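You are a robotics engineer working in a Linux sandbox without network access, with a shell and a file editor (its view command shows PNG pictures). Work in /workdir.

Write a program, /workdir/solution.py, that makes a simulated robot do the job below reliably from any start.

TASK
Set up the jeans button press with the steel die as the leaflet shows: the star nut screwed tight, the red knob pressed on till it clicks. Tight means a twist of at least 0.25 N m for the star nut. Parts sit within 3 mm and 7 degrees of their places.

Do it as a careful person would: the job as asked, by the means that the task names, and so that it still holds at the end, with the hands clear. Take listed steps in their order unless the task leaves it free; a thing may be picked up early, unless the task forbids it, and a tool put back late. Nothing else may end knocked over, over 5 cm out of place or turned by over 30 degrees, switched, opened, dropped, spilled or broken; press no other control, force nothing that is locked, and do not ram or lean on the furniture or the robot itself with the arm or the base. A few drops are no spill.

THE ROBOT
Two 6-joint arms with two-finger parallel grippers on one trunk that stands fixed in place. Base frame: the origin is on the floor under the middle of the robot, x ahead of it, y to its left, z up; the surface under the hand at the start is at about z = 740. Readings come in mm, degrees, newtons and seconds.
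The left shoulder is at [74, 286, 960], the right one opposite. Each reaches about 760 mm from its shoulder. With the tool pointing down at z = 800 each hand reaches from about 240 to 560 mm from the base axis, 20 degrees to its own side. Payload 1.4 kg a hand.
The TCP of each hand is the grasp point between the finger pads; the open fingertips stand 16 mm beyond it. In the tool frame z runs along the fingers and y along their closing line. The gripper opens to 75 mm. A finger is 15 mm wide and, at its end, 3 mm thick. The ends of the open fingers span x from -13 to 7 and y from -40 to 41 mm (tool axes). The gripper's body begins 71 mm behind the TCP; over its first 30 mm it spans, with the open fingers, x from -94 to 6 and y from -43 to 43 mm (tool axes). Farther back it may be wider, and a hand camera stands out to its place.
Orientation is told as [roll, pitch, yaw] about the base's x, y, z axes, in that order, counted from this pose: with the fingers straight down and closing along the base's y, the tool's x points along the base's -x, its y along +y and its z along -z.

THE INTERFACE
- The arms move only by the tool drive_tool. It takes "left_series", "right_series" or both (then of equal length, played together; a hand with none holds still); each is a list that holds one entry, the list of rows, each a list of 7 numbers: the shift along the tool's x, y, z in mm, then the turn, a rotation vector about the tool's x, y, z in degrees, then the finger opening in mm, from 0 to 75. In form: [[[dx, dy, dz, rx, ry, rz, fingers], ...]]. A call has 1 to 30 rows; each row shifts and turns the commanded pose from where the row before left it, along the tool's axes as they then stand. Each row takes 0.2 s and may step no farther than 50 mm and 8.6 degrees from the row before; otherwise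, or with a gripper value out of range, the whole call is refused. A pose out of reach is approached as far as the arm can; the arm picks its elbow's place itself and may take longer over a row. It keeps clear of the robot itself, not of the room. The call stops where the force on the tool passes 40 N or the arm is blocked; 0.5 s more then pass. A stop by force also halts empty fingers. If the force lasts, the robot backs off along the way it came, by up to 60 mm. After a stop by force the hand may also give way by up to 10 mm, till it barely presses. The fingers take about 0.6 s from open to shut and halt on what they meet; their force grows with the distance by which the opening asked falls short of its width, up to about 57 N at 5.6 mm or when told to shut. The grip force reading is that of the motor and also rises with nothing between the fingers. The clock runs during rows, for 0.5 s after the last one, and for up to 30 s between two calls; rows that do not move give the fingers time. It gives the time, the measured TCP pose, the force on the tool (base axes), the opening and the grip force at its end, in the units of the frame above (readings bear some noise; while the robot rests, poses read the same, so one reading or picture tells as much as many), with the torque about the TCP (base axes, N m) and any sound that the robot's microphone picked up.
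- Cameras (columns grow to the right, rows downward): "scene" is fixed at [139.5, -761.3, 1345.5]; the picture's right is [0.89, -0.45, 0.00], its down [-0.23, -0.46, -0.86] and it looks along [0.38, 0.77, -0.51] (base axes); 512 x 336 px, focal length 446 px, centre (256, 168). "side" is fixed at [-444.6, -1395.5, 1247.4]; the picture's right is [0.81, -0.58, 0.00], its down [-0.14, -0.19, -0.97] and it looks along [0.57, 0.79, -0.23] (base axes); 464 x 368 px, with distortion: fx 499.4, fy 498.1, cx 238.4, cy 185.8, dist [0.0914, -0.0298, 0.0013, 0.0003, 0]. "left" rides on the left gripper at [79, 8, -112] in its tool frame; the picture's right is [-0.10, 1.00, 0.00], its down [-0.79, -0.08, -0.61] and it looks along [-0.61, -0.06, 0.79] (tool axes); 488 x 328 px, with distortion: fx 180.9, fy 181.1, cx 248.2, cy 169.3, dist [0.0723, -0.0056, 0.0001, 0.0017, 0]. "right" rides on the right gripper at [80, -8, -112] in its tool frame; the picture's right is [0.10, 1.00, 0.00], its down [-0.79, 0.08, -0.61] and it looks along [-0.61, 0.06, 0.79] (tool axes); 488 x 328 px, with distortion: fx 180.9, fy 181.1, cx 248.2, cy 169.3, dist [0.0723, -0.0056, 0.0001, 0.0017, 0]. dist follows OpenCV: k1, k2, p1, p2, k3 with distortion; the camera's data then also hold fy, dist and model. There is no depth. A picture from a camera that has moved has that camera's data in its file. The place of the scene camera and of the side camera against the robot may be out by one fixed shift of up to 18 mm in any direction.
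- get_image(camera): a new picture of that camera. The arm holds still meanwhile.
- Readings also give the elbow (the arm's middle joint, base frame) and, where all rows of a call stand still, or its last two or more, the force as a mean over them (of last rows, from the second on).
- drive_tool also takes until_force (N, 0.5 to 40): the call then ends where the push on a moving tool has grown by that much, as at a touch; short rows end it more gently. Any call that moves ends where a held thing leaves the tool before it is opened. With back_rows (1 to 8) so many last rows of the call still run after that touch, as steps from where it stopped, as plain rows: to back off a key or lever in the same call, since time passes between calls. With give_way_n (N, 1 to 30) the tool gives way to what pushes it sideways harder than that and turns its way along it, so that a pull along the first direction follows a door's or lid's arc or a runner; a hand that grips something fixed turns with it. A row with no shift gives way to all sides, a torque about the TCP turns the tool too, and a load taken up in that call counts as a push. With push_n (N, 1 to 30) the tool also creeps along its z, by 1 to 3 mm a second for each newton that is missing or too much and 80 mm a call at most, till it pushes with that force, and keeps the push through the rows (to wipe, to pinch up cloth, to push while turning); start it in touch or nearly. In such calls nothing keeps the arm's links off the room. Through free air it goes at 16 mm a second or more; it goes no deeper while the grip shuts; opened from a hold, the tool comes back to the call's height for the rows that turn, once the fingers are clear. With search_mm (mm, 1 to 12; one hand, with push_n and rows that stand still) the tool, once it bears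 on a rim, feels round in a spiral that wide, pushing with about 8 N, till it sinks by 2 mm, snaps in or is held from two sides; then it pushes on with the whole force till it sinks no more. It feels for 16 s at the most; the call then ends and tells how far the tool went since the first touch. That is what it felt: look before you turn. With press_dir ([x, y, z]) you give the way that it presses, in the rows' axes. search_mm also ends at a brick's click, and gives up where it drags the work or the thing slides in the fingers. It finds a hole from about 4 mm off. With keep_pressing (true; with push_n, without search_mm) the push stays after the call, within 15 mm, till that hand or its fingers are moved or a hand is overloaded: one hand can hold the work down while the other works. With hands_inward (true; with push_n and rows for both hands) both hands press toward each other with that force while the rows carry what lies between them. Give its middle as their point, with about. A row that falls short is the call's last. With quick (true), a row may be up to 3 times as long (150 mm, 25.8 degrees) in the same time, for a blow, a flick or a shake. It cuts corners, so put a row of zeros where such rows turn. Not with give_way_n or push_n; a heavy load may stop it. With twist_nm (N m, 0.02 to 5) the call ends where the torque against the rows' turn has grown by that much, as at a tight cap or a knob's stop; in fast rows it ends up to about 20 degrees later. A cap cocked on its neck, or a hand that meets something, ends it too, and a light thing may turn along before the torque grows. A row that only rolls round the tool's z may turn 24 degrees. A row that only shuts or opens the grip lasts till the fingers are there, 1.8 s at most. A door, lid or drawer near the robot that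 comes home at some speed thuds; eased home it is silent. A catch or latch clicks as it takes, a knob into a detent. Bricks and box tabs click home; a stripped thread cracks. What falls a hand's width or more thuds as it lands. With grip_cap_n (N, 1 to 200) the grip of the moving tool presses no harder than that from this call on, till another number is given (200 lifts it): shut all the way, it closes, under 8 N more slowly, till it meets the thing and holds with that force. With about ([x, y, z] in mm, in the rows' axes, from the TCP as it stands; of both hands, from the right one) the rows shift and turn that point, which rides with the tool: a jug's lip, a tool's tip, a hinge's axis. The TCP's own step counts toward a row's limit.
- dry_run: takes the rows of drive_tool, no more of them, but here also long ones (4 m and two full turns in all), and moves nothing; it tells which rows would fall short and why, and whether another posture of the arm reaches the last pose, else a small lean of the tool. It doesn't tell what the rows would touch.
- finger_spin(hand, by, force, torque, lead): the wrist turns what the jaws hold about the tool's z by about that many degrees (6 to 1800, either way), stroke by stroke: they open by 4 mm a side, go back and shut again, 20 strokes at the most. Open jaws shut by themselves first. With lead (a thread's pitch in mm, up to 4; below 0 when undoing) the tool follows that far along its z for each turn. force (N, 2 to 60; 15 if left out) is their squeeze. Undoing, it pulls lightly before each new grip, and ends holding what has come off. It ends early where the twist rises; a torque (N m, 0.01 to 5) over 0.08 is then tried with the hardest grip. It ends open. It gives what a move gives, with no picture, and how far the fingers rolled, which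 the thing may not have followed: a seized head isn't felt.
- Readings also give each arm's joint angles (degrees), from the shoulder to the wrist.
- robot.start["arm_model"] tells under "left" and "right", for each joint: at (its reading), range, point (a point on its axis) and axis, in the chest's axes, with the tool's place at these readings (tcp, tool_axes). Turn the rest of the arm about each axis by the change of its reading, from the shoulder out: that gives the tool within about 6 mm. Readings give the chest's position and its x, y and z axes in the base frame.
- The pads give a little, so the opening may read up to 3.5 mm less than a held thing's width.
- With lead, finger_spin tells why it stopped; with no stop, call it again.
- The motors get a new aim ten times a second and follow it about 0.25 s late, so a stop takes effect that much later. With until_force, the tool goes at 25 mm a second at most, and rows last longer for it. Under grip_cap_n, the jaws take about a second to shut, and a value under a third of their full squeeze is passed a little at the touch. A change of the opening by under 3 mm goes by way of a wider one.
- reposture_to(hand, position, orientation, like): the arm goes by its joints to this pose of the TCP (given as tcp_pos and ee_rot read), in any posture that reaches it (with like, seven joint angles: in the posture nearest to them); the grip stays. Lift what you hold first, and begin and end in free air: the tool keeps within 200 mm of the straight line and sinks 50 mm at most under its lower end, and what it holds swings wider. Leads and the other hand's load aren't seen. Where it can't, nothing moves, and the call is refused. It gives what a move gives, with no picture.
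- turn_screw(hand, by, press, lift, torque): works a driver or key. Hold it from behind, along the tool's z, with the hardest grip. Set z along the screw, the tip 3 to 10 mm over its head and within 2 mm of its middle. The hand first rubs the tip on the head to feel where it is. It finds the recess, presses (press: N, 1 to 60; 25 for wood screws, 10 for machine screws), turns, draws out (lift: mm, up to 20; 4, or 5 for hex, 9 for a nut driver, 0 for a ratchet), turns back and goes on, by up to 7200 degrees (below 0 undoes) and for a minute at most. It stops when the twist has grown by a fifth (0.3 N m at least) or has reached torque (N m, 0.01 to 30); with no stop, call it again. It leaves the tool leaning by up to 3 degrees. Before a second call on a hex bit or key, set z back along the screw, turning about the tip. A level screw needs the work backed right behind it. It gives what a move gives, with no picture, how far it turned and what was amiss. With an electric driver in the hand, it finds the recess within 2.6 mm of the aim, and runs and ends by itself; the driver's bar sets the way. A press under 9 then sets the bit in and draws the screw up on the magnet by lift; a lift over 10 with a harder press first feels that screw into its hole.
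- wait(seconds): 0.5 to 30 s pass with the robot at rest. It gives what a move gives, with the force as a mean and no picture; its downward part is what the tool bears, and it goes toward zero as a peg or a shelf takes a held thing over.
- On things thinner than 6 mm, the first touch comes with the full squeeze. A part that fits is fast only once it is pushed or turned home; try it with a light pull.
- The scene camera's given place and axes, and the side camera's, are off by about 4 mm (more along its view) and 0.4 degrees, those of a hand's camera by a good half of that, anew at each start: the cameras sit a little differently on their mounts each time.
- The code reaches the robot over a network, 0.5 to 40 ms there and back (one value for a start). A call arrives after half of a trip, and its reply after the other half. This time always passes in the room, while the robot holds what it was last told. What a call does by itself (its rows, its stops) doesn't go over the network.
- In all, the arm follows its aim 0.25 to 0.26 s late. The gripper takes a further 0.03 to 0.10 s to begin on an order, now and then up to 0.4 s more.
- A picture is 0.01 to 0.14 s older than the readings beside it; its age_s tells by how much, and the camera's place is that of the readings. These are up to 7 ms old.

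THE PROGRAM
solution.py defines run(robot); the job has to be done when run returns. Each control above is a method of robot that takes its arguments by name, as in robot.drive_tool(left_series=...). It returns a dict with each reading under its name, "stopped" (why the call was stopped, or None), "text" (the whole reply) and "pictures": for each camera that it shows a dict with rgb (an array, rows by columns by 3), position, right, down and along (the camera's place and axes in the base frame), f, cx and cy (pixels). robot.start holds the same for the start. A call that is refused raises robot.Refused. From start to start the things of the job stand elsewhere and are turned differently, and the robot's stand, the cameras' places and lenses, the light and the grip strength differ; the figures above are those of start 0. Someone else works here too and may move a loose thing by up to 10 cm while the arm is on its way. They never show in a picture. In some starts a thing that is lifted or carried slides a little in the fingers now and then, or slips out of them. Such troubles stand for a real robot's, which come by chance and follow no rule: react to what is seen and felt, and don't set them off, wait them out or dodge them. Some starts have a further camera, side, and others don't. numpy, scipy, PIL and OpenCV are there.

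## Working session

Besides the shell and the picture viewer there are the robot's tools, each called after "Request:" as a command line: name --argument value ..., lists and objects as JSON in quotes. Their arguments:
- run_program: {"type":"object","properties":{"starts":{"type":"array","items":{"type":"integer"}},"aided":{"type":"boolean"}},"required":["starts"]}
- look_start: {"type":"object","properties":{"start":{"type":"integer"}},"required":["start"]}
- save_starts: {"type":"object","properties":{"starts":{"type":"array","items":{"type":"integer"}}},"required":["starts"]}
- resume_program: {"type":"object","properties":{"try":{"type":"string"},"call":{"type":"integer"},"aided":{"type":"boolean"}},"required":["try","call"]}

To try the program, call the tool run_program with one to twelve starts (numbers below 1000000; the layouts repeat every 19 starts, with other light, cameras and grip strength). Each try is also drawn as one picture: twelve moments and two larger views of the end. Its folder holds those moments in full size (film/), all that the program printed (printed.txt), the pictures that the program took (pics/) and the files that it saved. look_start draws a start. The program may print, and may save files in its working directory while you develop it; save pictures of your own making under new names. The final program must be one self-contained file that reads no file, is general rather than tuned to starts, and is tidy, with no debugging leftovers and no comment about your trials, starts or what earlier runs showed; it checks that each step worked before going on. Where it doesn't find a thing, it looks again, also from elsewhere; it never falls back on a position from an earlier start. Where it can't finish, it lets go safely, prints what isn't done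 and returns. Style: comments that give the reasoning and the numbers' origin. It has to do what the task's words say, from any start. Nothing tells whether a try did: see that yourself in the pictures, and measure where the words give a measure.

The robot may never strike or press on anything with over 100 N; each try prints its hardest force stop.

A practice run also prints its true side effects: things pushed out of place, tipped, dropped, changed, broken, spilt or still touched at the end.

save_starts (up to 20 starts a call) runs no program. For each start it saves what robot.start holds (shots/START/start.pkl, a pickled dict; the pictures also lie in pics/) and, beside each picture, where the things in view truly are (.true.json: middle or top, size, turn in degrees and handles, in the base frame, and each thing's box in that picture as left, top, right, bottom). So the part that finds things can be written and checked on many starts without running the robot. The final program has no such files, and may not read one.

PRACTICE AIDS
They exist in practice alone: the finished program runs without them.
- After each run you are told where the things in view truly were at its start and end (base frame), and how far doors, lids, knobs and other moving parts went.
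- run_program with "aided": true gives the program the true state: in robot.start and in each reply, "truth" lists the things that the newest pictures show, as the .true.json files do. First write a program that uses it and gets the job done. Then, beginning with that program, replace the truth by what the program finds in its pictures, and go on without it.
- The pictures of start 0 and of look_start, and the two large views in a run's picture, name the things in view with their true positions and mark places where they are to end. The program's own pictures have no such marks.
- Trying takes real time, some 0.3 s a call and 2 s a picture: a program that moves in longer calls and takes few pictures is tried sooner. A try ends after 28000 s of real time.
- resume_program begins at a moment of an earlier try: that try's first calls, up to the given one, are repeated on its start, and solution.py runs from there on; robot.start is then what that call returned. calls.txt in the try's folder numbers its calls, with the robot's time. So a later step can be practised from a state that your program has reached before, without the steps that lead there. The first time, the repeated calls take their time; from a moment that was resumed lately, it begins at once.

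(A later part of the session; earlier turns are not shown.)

```bash
cd /workdir; ls; wc -l src/*.py
```

```text
c2.txt
cal.py
cal1.pkl
cal2.pkl
cal2.py
cal3.pkl
cal3.py
cal4.py
cal5.pkl
cal5.py
cal6.py
camfit.py
lib.py
mont.py
pics
pv.py
runs
shots
solution.py
src
start0
t1.py
tr.py
v
   15 src/00_head.py
  123 src/10_geom.py
  140 src/20_shape.py
   33 src/22_parts.py
  111 src/25_camera.py
   75 src/30_kin.py
   68 src/40_state.py
  167 src/45_arm.py
  206 src/50_world.py
   10 src/dev_common.py
   22 src/e1.py
   31 src/e2.py
   15 src/e3.py
   30 src/e4.py
   57 src/kin0.py
 1103 total
```

```bash
cd /workdir; cat src/00_head.py src/10_geom.py src/20_shape.py src/22_parts.py
```

```text
"""Sets up the jeans button press."""
import math

import cv2
import numpy as np
from numpy.lib.stride_tricks import sliding_window_view
from scipy.spatial import ConvexHull, cKDTree
from scipy.spatial.distance import cdist
from scipy.spatial.transform import Rotation

PIXEL_ORIGIN = -0.28
FRAME = 64

GAMMA = 1.7

# ----------------------------------------------------------------------------------------------
# Geometry. Poses are 4x4 matrices in mm. A twist is (shift in mm, rotation vector in radians).
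# ----------------------------------------------------------------------------------------------
DEG = math.pi / 180
EX, EY, EZ = np.eye(3)
FINGERS_DOWN = np.diag([-1.0, 1.0, -1.0])


def norm(v):
    return float(np.linalg.norm(v))


def unit(v):
    v = np.asarray(v, float)
    return v / np.maximum(np.linalg.norm(v, axis=-1, keepdims=True), 1e-12)


def dots(a, b):
    return (a * b).sum(-1)


def cross(a, b):
    """np.cross for 3-vectors, without its overhead."""
    return a[..., [1, 2, 0]] * b[..., [2, 0, 1]] - a[..., [2, 0, 1]] * b[..., [1, 2, 0]]


def wrap(degrees, period=360.0):
    return (degrees + period / 2) % period - period / 2


def rot(vector):
    return cv2.Rodrigues(np.array(vector, float))[0]


def rotvec(R):
    return Rotation.from_matrix(R).as_rotvec()


def skew(v):
    return np.array([[0, -v[2], v[1]], [v[2], 0, -v[0]], [-v[1], v[0], 0]])


def pose(p=(0, 0, 0), R=None):
    T = np.eye(4)
    T[:3, 3] = p
    if R is not None:
        T[:3, :3] = R
    return T


def poses(p, R):
    """Many poses at once, from (..., 3) places and (..., 3, 3) axes."""
    T = np.zeros(np.broadcast_shapes(np.shape(p)[:-1], np.shape(R)[:-2]) + (4, 4))
    T[..., :3, :3], T[..., :3, 3], T[..., 3, 3] = R, p, 1
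    return T


def upright(p, yaw=0.0):
    return pose(p, rot(EZ * yaw * DEG))


def inverse(T):
    return pose(-T[:3, :3].T @ T[:3, 3], T[:3, :3].T)


def apply(T, points):
    return np.asarray(points, float) @ T[:3, :3].T + T[:3, 3]


def shifted(T, by):
    return poses(T[..., :3, 3] + by, T[..., :3, :3])


def twisted(T, twist):
    """T shifted and turned about its own origin; the twist is given in the outer axes."""
    return pose(T[:3, 3] + twist[:3], rot(twist[3:]) @ T[:3, :3])


def twist_between(A, B):
    return np.r_[B[:3, 3] - A[:3, 3], rotvec(B[:3, :3] @ A[:3, :3].T)]


def carried(lever):
    """Turns a twist about one point into the same motion about a point `lever` away."""
    M = np.eye(6)
    M[:3, 3:] = -skew(lever)
    return M


def both(R):
    """Turns a twist's axes by R."""
    M = np.zeros((6, 6))
    M[:3, :3] = M[3:, 3:] = R
    return M


def spread(shift, turn):
    """Covariance of a twist from its standard deviations in mm and degrees."""
    return np.diag(np.r_[np.broadcast_to(shift, 3), np.broadcast_to(turn, 3) * DEG] ** 2.0)


def yaw_of(T):
    return math.atan2(T[1, 0], T[0, 0]) / DEG


def tilt_of(T):
    return math.acos(min(1.0, max(-1.0, T[2, 2]))) / DEG


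def heading(v):
    return math.atan2(v[1], v[0]) / DEG


def towards(yaw):
    return np.array([math.cos(yaw * DEG), math.sin(yaw * DEG), 0.0])


def tool_axes(yaw, lean):
    """Tool axes with a level closing line. The hand faces `yaw`, with its camera at its back;
    a positive `lean` swings the fingers forward and lowers the camera."""
    return rot(EZ * yaw * DEG) @ rot(-EY * lean * DEG) @ FINGERS_DOWN


# ----------------------------------------------------------------------------------------------
# Shapes: what outline a thing shows to a camera, and what room it takes up.
# ----------------------------------------------------------------------------------------------
BLUE, RED, BRASS, WOOD, DARK, STEEL = range(6)
# For each paint, weights of (R, G, B) that give about zero on the paint in any light and more on
# nearly everything else, so that the sum rises outward across the outline and nowhere inside it.
# Steel mirrors its surroundings, so for it any change of brightness counts.
PAINT_WEIGHTS = np.array([[1.25, 0, -0.25], [-0.1, 0.55, 0.55], [-0.1, 0, 1.1], [-0.4, 0, 1.4],
                          [0.3, 0.4, 0.3], [0.35, 0.4, 0.25]], np.float32)


def rectangle(length, width, x=0.0, y=0.0):
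    return np.array([[-1, -1], [1, -1], [1, 1], [-1, 1]]) * [length / 2, width / 2] + [x, y]


def circle(radius, x=0.0, y=0.0, count=32):
    a = np.arange(count) * 2 * math.pi / count
    return np.c_[x + radius * np.cos(a), y + radius * np.sin(a)]


class Shape:
    """A list of pairs of neighbouring surface points with their normals: the outline runs
    between the two wherever one faces the camera and the other faces away. Rims of holes show
    whenever their face does. Upright boxes and cylinders stand for the bulk."""

    def __init__(self, paint):
        self.paint = paint
        self.pairs = np.zeros((0, 14))      # point a, point b, normal a, normal b, rounding, paint
        self.rims = np.zeros((0, 7))        # point, tangent, paint
        self.boxes = []                     # low corner, high corner
        self.cylinders = []                 # x, least and greatest radius, foot, top

    def _add(self, a, b, na, nb, rounding, paint):
        columns = np.hstack(np.broadcast_arrays(a, b, na, nb))
        tail = [rounding, self.paint if paint is None else paint]
        self.pairs = np.r_[self.pairs, np.c_[columns, np.tile(tail, (len(columns), 1))]]

    @staticmethod
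    def _along(a, b):
        count = max(1, round(norm(b - a) / (2.0 if norm(b - a) < 60 else 3.0)))
        return a + (b - a) * ((np.arange(count) + 0.5) / count)[:, None]

    def box(self, length, width, foot, top, x=0.0, y=0.0, rounding=1.0, paint=None):
        core = rectangle(length - 2 * rounding, width - 2 * rounding, x, y)
        sides = [-EY, EX, EY, -EX]
        for i in range(4):
            a, b = core[i], core[(i + 1) % 4]
            for z, face in ((foot + rounding, -EZ), (top - rounding, EZ)):
                edge = self._along(np.r_[a, z], np.r_[b, z])
                self._add(edge, edge, sides[i], face, rounding, paint)
            edge = self._along(np.r_[a, foot + rounding], np.r_[a, top - rounding])
            self._add(edge, edge, sides[i - 1], sides[i], rounding, paint)
        self.boxes.append((np.array([x - length / 2, y - width / 2, foot]),
                           np.array([x + length / 2, y + width / 2, top])))
        return self

    def lathe(self, profile, x=0.0, paint=None, lobes=None, count=36):
        """A turned body from (radius, height) points, foot first. `lobes` scales the radius
        with the angle."""
        profile = np.array(profile, float)
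        a = np.arange(count) * 2 * math.pi / count
        ring = np.c_[np.cos(a), np.sin(a), 0 * a] * (lobes(a)[:, None] if lobes else 1.0)
        tangent = unit(np.roll(ring, -1, 0) - np.roll(ring, 1, 0))
        rings = [ring * r + [x, 0, z] for r, z in profile]
        bands = [unit(cross(tangent, high - low)) for low, high in zip(rings, rings[1:])]
        for points, below, above in zip(rings, [-EZ] + bands, bands + [EZ]):
            convex = dots(cross(below + 0 * ring, above + 0 * ring), tangent).mean() < 0
            if convex:
                self._add(points, points, below, above, 0.0, paint)
        for i, normal in enumerate(bands):
            (r0, z0), (r1, z1) = profile[i], profile[i + 1]
            if z1 > z0:
                steps = max(1, round(math.hypot(r1 - r0, z1 - z0) / 2.0))
                for share in (np.arange(steps) + 0.5) / steps:
                    points = rings[i] + share * (rings[i + 1] - rings[i])
                    self._add(points, np.roll(points, -1, 0), normal, np.roll(normal, -1, 0), 0.0, paint)
                self.cylinders.append((x, min(r0, r1) * np.linalg.norm(ring, axis=1).min(), max(r0, r1), z0, z1))
        return self

    def rim(self, polygon, z, paint=DARK):
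        """The mouth of a hole in a face that looks up; the polygon runs anticlockwise."""
        for a, b in zip(polygon, np.roll(polygon, -1, 0)):
            points = self._along(np.r_[a, z], np.r_[b, z])
            rest = np.tile(np.r_[unit(b - a), 0, paint], (len(points), 1))
            self.rims = np.r_[self.rims, np.c_[points, rest]]
        return self

    def done(self):
        points = self.pairs[:, :3] + self.pairs[:, 12:13] * (self.pairs[:, 6:9] + self.pairs[:, 9:12])
        self.low, self.high = points.min(0), points.max(0)
        self.middle = (self.low + self.high) / 2
        self.reach = np.linalg.norm(points - self.middle, axis=1).max()
        self.height = self.high[2]
        self.points = points
        return self

    def outline(self, eye):
        """Points, outward normals and paints of the outline seen from `eye` (own axes)."""
        p = self.pairs
        fa, fb = dots(p[:, 6:9], eye - p[:, 0:3]), dots(p[:, 9:12], eye - p[:, 3:6])
        turns = fa * fb < 0
        p, share = p[turns], (fa[turns] / (fa[turns] - fb[turns]))[:, None]
        normals = unit(p[:, 6:9] + share * (p[:, 9:12] - p[:, 6:9]))
        points = p[:, 0:3] + share * (p[:, 3:6] - p[:, 0:3]) + normals * p[:, 12:13]
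        # A rim seen at under 15 degrees is too flat an ellipse to tell its two sides apart.
        r = self.rims[unit(eye - self.rims[:, :3])[:, 2] > 0.26]
        points = np.r_[points, r[:, :3]]
        normals = np.r_[normals, unit(cross(r[:, 3:6], eye - r[:, :3]))]
        paints = np.r_[p[:, 13], r[:, 6]].astype(int)
        lifted = points + np.r_[normals[:len(p)] * 0.8, np.tile(EZ * 0.3, (len(r), 1))]
        seen = ~self.hides(lifted, eye)
        return points[seen], normals[seen], paints[seen]

    def hides(self, points, eye, margin=0.0):
        """Which of the sight lines from `points` to `eye` pass through the bulk?"""
        hidden = np.zeros(len(points), bool)
        d = eye - points
        d[np.abs(d) < 1e-9] = 1e-9
        for low, high in self.boxes:
            t0, t1 = (low - margin - points) / d, (high + margin - points) / d
            hidden |= np.maximum(np.minimum(t0, t1).max(1), 0) < np.minimum(np.maximum(t0, t1).min(1), 1)
        level = dots(d[:, :2], d[:, :2])
        for x, radius, _, foot, top in self.cylinders:
            off = points[:, :2] - [x, 0]
            nearest = -dots(off, d[:, :2]) / level
            half = np.sqrt(np.maximum(nearest ** 2 - (dots(off, off) - (radius + margin) ** 2) / level, 0))
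            t0, t1 = (foot - margin - points[:, 2]) / d[:, 2], (top + margin - points[:, 2]) / d[:, 2]
            hidden |= (np.maximum(np.maximum(nearest - half, np.minimum(t0, t1)), 0)
                       < np.minimum(np.minimum(nearest + half, np.maximum(t0, t1)), 1))
        return hidden

    def distance(self, points):
        """From points (own axes) to the bulk; negative inside."""
        beyond = [np.maximum(low - points, points - high) for low, high in self.boxes]
        for x, _, radius, foot, top in self.cylinders:
            z = points[:, 2]
            beyond.append(np.c_[np.hypot(points[:, 0] - x, points[:, 1]) - radius, np.maximum(foot - z, z - top)])
        return np.min([np.linalg.norm(b.clip(0), axis=1) + np.minimum(b.max(1), 0) for b in beyond], 0)


# Sizes in mm, measured by fitting these outlines to hand-camera pictures. Each part's origin is
# the middle of its underside. The base's lies under the die hole, with x toward the post; the
# head's x runs from its round hole to its square one.
TABLE_Z = 740.0
PLATE_TOP, POST_X, POST_TOP, STUD_TOP = 20.0, 76.0, 97.0, 105.0


def base_shape():
    shape = Shape(BLUE).box(145, 80, 0, PLATE_TOP, 37.4, rounding=2.2).rim(circle(7.3, count=20), PLATE_TOP)
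    for x in (-10, 85):
        for y in (-49, 49):
            shape.box(24, 26, 0, 8, x, y)
    shape.box(17.8, 17.8, PLATE_TOP - 3, POST_TOP, POST_X, paint=STEEL)
    return shape.lathe([(4.8, POST_TOP - 2), (4.8, STUD_TOP)], POST_X, STEEL, count=16)


SHAPES = {name: shape.done() for name, shape in {
    "base": base_shape(),
    "block": Shape(WOOD).box(160.2, 48.3, 0, 30.2).box(170, 64, 0, 3.8, rounding=0.3),
    "die": Shape(STEEL).lathe([(6, 0), (6, 12), (11, 12), (11, 24.6), (1, 26)], count=32).rim(circle(10.5), 25, STEEL),
    "ring": Shape(BRASS).lathe([(16, 0), (16, 17.7)], count=48),
    "riser": Shape(DARK).box(31.9, 31.9, 0, 51, rounding=2.3).rim(rectangle(20.2, 20.2), 51),
    "head": (Shape(BLUE).box(111.7, 35.8, 0, 28, rounding=2.9)
             .rim(rectangle(18.5, 18.5, POST_X / 2), 28).rim(circle(10.8, -POST_X / 2), 28)),
    "nut": (Shape(DARK).lathe([(11, 0), (11, 10)], count=24)
            .lathe([(22.8, 10), (22.8, 19.7)], lobes=lambda a: 0.887 + 0.113 * np.cos(6 * a), count=72)),
    "spring": Shape(STEEL).lathe([(8.7, 0.3), (8.7, 27.5)], count=28),
    "ram": Shape(STEEL).lathe([(6, 0), (6, 62), (12, 62), (12, 75.5), (5, 75.5), (5, 85.5)], count=28),
    "knob": Shape(RED).lathe([(10.8, 0), (10.8, 6.5), (17.2, 12), (19.1, 17), (19.5, 22), (18.7, 26),
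                              (15, 30), (6, 32.3), (1, 33)], count=48),
}.items()}
```

```bash
cd /workdir; cat src/25_camera.py src/30_kin.py src/40_state.py
```

```text
# ----------------------------------------------------------------------------------------------
# Pictures
# ----------------------------------------------------------------------------------------------
def sample(image, pixels, border=cv2.BORDER_REPLICATE):
    """The image at (rows, columns, 2) pixel places, between pixels too."""
    return cv2.remap(image, np.ascontiguousarray(pixels, np.float32), None, cv2.INTER_CUBIC, borderMode=border)


class Picture:
    def __init__(self, camera, data):
        self.camera = camera
        self.focal = np.array([data["f"], data.get("fy", data["f"])], float)
        self.centre = np.array([data["cx"], data["cy"]], float) + PIXEL_ORIGIN
        self.dist = np.array(data.get("dist", np.zeros(5)), float)
        u, _, vt = np.linalg.svd(np.array([data["right"], data["down"], data["along"]], float).T)
        self.told = pose(data["position"], u @ vt)
        self.rgb = np.asarray(data["rgb"])
        self.size = np.array(self.rgb.shape[1::-1])
        self.image = self._balanced(self.rgb.astype(np.float32)) ** np.float32(GAMMA)

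    @staticmethod
    def _balanced(rgb):
        """Scale the colours so that the grey table, the commonest bright colour, reads 1."""
        flat = rgb[::4, ::4].reshape(-1, 3) + 1
        bright = flat[flat.sum(1) > 0.6 * np.percentile(flat.sum(1), 85)]
        tint = np.log(bright[:, [0, 2]] / bright[:, 1:2])
        mode = np.median(tint, 0)
        for width in (0.1, 0.05, 0.04):
            weight = np.exp(-dots(tint - mode, tint - mode) / (2 * width ** 2)) + 1e-9
            mode = weight @ tint / weight.sum()
        return rgb / (weight @ bright / weight.sum()).astype(np.float32)

    @staticmethod
    def _evener(colours):
        """Undoes GAMMA for the strength of an edge, so that edges in the shade count too."""
        return (colours.mean(-1).clip(0) + 0.02) ** (1 / GAMMA - 1) / GAMMA

    def project(self, points):
        """Pixels of points in the camera's axes; those far out of view get a place off the picture."""
        k1, k2, p1, p2, k3 = self.dist
        depth = np.maximum(points[..., 2], 1e-3)
        x, y = points[..., 0] / depth, points[..., 1] / depth
        r2 = x * x + y * y
        gain = 1 + r2 * (k1 + r2 * (k2 + r2 * k3))
        lens = np.stack([x * gain + 2 * p1 * x * y + p2 * (r2 + 2 * x * x),
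                         y * gain + p1 * (r2 + 2 * y * y) + 2 * p2 * x * y], -1)
        return np.where((r2 < 6)[..., None], lens * self.focal + self.centre, -999.0)

    def rays(self, pixels):
        """Unit sight lines through pixels, in the camera's axes."""
        pixels = np.asarray(pixels, float)
        K = np.array([[self.focal[0], 0, self.centre[0]], [0, self.focal[1], self.centre[1]], [0, 0, 1]])
        flat = cv2.undistortPointsIter(pixels.reshape(-1, 1, 2), K, self.dist, None, None,
                                       (cv2.TERM_CRITERIA_COUNT, 12, 0)).reshape(-1, 2)
        return unit(np.c_[flat, np.ones(len(flat))]).reshape(pixels.shape[:-1] + (3,))

    def inside(self, pixels, border=3):
        return ((pixels > border) & (pixels < self.size - 1 - border)).all(-1)

    def trace(self, points, normals):
        """Outline points in the camera's axes -> pixels, outward unit normals in the picture,
        and how many pixels the outline moves for each mm along its normal."""
        pixels = self.project(points)
        along = self.project(points + 0.1 * unit(cross(normals, points))) - pixels
        across = self.project(points + 0.1 * normals) - pixels
        outward = unit(along[:, ::-1] * [1, -1])
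        scale = dots(outward, across) * 10
        return pixels, outward * np.sign(scale)[:, None], np.abs(scale)

    def edges(self, pixels, outward, paints, span):
        """The three clearest edges within `span` pixels across each outline point: their offsets
        (pixels, outward) and strengths (change per pixel, in table brightnesses)."""
        t = np.arange(-span - 1.5, span + 1.6, 0.5)
        line = pixels[:, None] + t[None, :, None] * outward[:, None]
        aside = 0.8 * outward[:, None, ::-1] * [1, -1]
        colours = sum(sample(self.image, line + k * aside) for k in (-1, 0, 1)) / 3
        level = dots(colours, PAINT_WEIGHTS[paints][:, None])
        slope = (level[:, 4:] - level[:, :-4] + level[:, 3:-1] - level[:, 1:-3]) / 3
        slope = np.where((paints == STEEL)[:, None], np.abs(slope), slope)
        before, here, after = slope[:, :-2], slope[:, 1:-1], slope[:, 2:]
        strength = np.where((here >= before) & (here > after), here, 0.0).clip(0)
        strength = strength * self._evener(colours[:, 3:-3])
        offset = t[3:-3] + (0.25 * (after - before) / np.maximum(2 * here - before - after, 1e-6)).clip(-0.3, 0.3)
        best = np.argsort(-strength, axis=1)[:, :3]
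        return np.take_along_axis(offset, best, 1), np.take_along_axis(strength, best, 1)

    def slopes(self, paint):
        """The x and y slopes of a paint's weighted sum, with a blank frame round them."""
        cache = self.__dict__.setdefault("_slopes", {})
        if paint not in cache:
            level = cv2.GaussianBlur(self.image @ PAINT_WEIGHTS[paint], (0, 0), 0.6)
            both = [cv2.Sobel(level, cv2.CV_32F, *order, scale=0.125) for order in ((1, 0), (0, 1))]
            evener = self._evener(cv2.GaussianBlur(self.image, (0, 0), 1.0))
            cache[paint] = [np.pad(s * evener, FRAME) for s in both]
        return cache[paint]

    def shift_scores(self, pixels, outward, paints, span):
        """How well the outline lies on edges (0 to 1) for each whole shift of up to `span` pixels."""
        total = np.zeros((2 * span + 1,) * 2, np.float32)
        corner = np.rint(pixels).astype(int) + FRAME - span
        for paint in np.unique(paints):
            which = paints == paint
            nx, ny = outward[which].astype(np.float32).T[:, :, None, None]
            gx, gy = (sliding_window_view(s, total.shape)[corner[which, 1], corner[which, 0]]
                      for s in self.slopes(paint))
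            across, along = gx * nx + gy * ny, np.abs(gx * ny - gy * nx)
            clear = np.maximum((np.abs(across) if paint == STEEL else across) - along, 0)
            total += (clear / (clear + (0.02 if paint == STEEL else 0.05))).sum(0)
        return total / len(pixels)


# ----------------------------------------------------------------------------------------------
# Kinematics of one arm: a swivel, three pitch joints, a sideways wrist joint and a roll.
# ----------------------------------------------------------------------------------------------
MOVING_JOINTS = [0, 1, 3, 4, 5, 6]      # the third of the seven readings is a stand-in


class Linkage:
    def __init__(self, model, chest_position, side):
        self.side = side
        at = np.array(model["at"], float)[MOVING_JOINTS] * DEG
        points = np.array(model["point"], float)[MOVING_JOINTS] + chest_position
        axes = unit(np.array(model["axis"], float)[MOVING_JOINTS])
        self.limits = np.array(model["range"], float)[MOVING_JOINTS]
        self.foot = np.r_[points[0, :2], points[1, 2]]
        self.shoulder = norm(points[1] - self.foot)
        upper, fore = points[2] - points[1], points[3] - points[2]
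        self.lengths = np.array([norm(upper), norm(fore)])
        self.straight = at[2] - math.acos(unit(upper) @ unit(fore))      # elbow reading, arm stretched
        wrist = points[4] + axes[4] * ((points[5] - points[4]) @ axes[4])
        self.drop = norm(wrist - points[3])
        self.hand = np.array(model["tool_axes"]) @ (np.array(model["tcp"]) + chest_position - wrist)

    def forward(self, q):
        """Joint angles (..., 6; degrees) -> the tool's pose, and a point and the axis of each joint."""
        a, s = np.moveaxis(np.asarray(q) * DEG, -1, 0)[..., None], self.side
        out = np.cos(a[0]) * EX - s * np.sin(a[0]) * EY
        pitch = cross(EZ, out)
        upper, fore, link = (np.sin(t) * out + np.cos(t) * EZ
                             for t in (a[1], a[1] + a[2] - self.straight, a[1] + a[2] + a[3]))
        shoulder = self.foot + self.shoulder * out
        elbow = shoulder + self.lengths[0] * upper
        knuckle = elbow + self.lengths[1] * fore
        wrist = knuckle + self.drop * link
        x = cross(pitch, link)
        z = np.sin(a[4]) * link - s * np.cos(a[4]) * pitch
        turned = np.cos(a[5]) * x - s * np.sin(a[5]) * cross(z, x)
        R = np.stack([turned, cross(z, turned), z], -1)
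        points = np.stack([self.foot + 0 * out, shoulder, elbow, knuckle, wrist, wrist], -2)
        axes = np.stack([-s * EZ + 0 * out, pitch, pitch, pitch, -s * x, -s * z], -2)
        return poses(wrist + R @ self.hand, R), points, axes

    def joints(self, T):
        """Tool poses (..., 4, 4) -> joint angles with the elbow up. Beyond the arm's reach the
        elbow angle goes on falling, so that `slack` turns negative."""
        R, s = T[..., :3, :3], self.side
        wrist = T[..., :3, 3] - R @ self.hand - self.foot
        out = unit(wrist * [1, 1, 0])
        pitch = cross(EZ, out)
        z = R[..., 2]
        total = np.arctan2(dots(z, out), z[..., 2]) % (2 * math.pi)
        r = dots(wrist, out) - self.shoulder - self.drop * np.sin(total)
        h = wrist[..., 2] - self.drop * np.cos(total)
        upper, fore = self.lengths
        cosine = (r * r + h * h - upper ** 2 - fore ** 2) / (2 * upper * fore)
        bend = np.arccos(np.clip(cosine, -1, 1))
        lift = np.arctan2(r, h) - np.arctan2(fore * np.sin(bend), upper + fore * np.cos(bend))
        x = np.cos(total)[..., None] * out - np.sin(total)[..., None] * EZ
        return np.stack([-s * np.arctan2(out[..., 1], out[..., 0]), lift,
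                         bend + self.straight - np.maximum(cosine - 1, 0), total - lift - bend - self.straight,
                         np.arccos(np.clip(-s * dots(z, pitch), -1, 1)),
                         -s * np.arctan2(dots(R[..., 0], cross(z, x)), dots(R[..., 0], x))], -1) / DEG

    def slack(self, q):
        """Degrees left to the nearest joint limit. Within 12 degrees of straight the elbow gains
        under 3 mm of reach and the arm no longer follows its rows."""
        low = self.limits[:, 0].copy()
        low[2] = self.straight / DEG + 12
        return np.minimum(q - low, self.limits[:, 1] - q).min(-1)

    def jacobian(self, q, point):
        """The twist at `point` for one radian at each joint."""
        _, points, axes = self.forward(q)
        return np.c_[cross(axes, point - points), axes].T


# ----------------------------------------------------------------------------------------------
# What is known, and how well. One Kalman filter holds the arms' errors, the cameras' mounts and
# the places of all things, so that each picture improves all of them together. Its frame is the
# base frame made level with the table.
# ----------------------------------------------------------------------------------------------
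class Belief:
    def __init__(self):
        self.x = np.zeros(0)
        self.P = np.zeros((0, 0))

    def add(self, count):
        self.x, self.P = np.pad(self.x, (0, count)), np.pad(self.P, (0, count))
        return slice(len(self.x) - count, len(self.x))

    def reset(self, where, covariance, mean=0.0):
        self.x[where] = mean
        self.P[where] = self.P[:, where] = 0
        self.P[where, where] = covariance

    def fade(self, where, keep, covariance):
        """Let a passing error be partly forgotten, toward its usual spread."""
        self.x[where] *= keep
        self.P[where] *= keep
        self.P[:, where] *= keep
        self.P[where, where] += (1 - keep ** 2) * covariance


class Frame:
    """An uncertain pose, fixed in the room or riding on a parent (an arm or another frame)."""

    def __init__(self, belief, T, covariance, parent=None):
        self.belief, self.where = belief, belief.add(6)
        self.put(T, covariance, parent)

    def put(self, T, covariance, parent=None):
        self.guess, self.parent = T, parent
        self.belief.reset(self.where, covariance)

    def loosen(self, covariance):
        self.belief.P[self.where, self.where] += covariance

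    @property
    def local(self):
        return twisted(self.guess, self.belief.x[self.where])

    @property
    def pose(self):
        return self.local if self.parent is None else self.parent.pose @ self.local

    def locate(self):
        """The pose in the room, and its twist for a unit change of each unknown."""
        outer, J = (np.eye(4), np.zeros((6, len(self.belief.x)))) if self.parent is None else self.parent.locate()
        T = outer @ self.local
        J = carried(T[:3, 3] - outer[:3, 3]) @ J
        J[:, self.where] = both(outer[:3, :3])
        return T, J


class Thing(Frame):
    def __init__(self, belief, name, T, covariance):
        super().__init__(belief, T, covariance)
        self.name, self.shape = name, SHAPES[name]

    @property
    def middle(self):
        return apply(self.pose, self.shape.middle)
```

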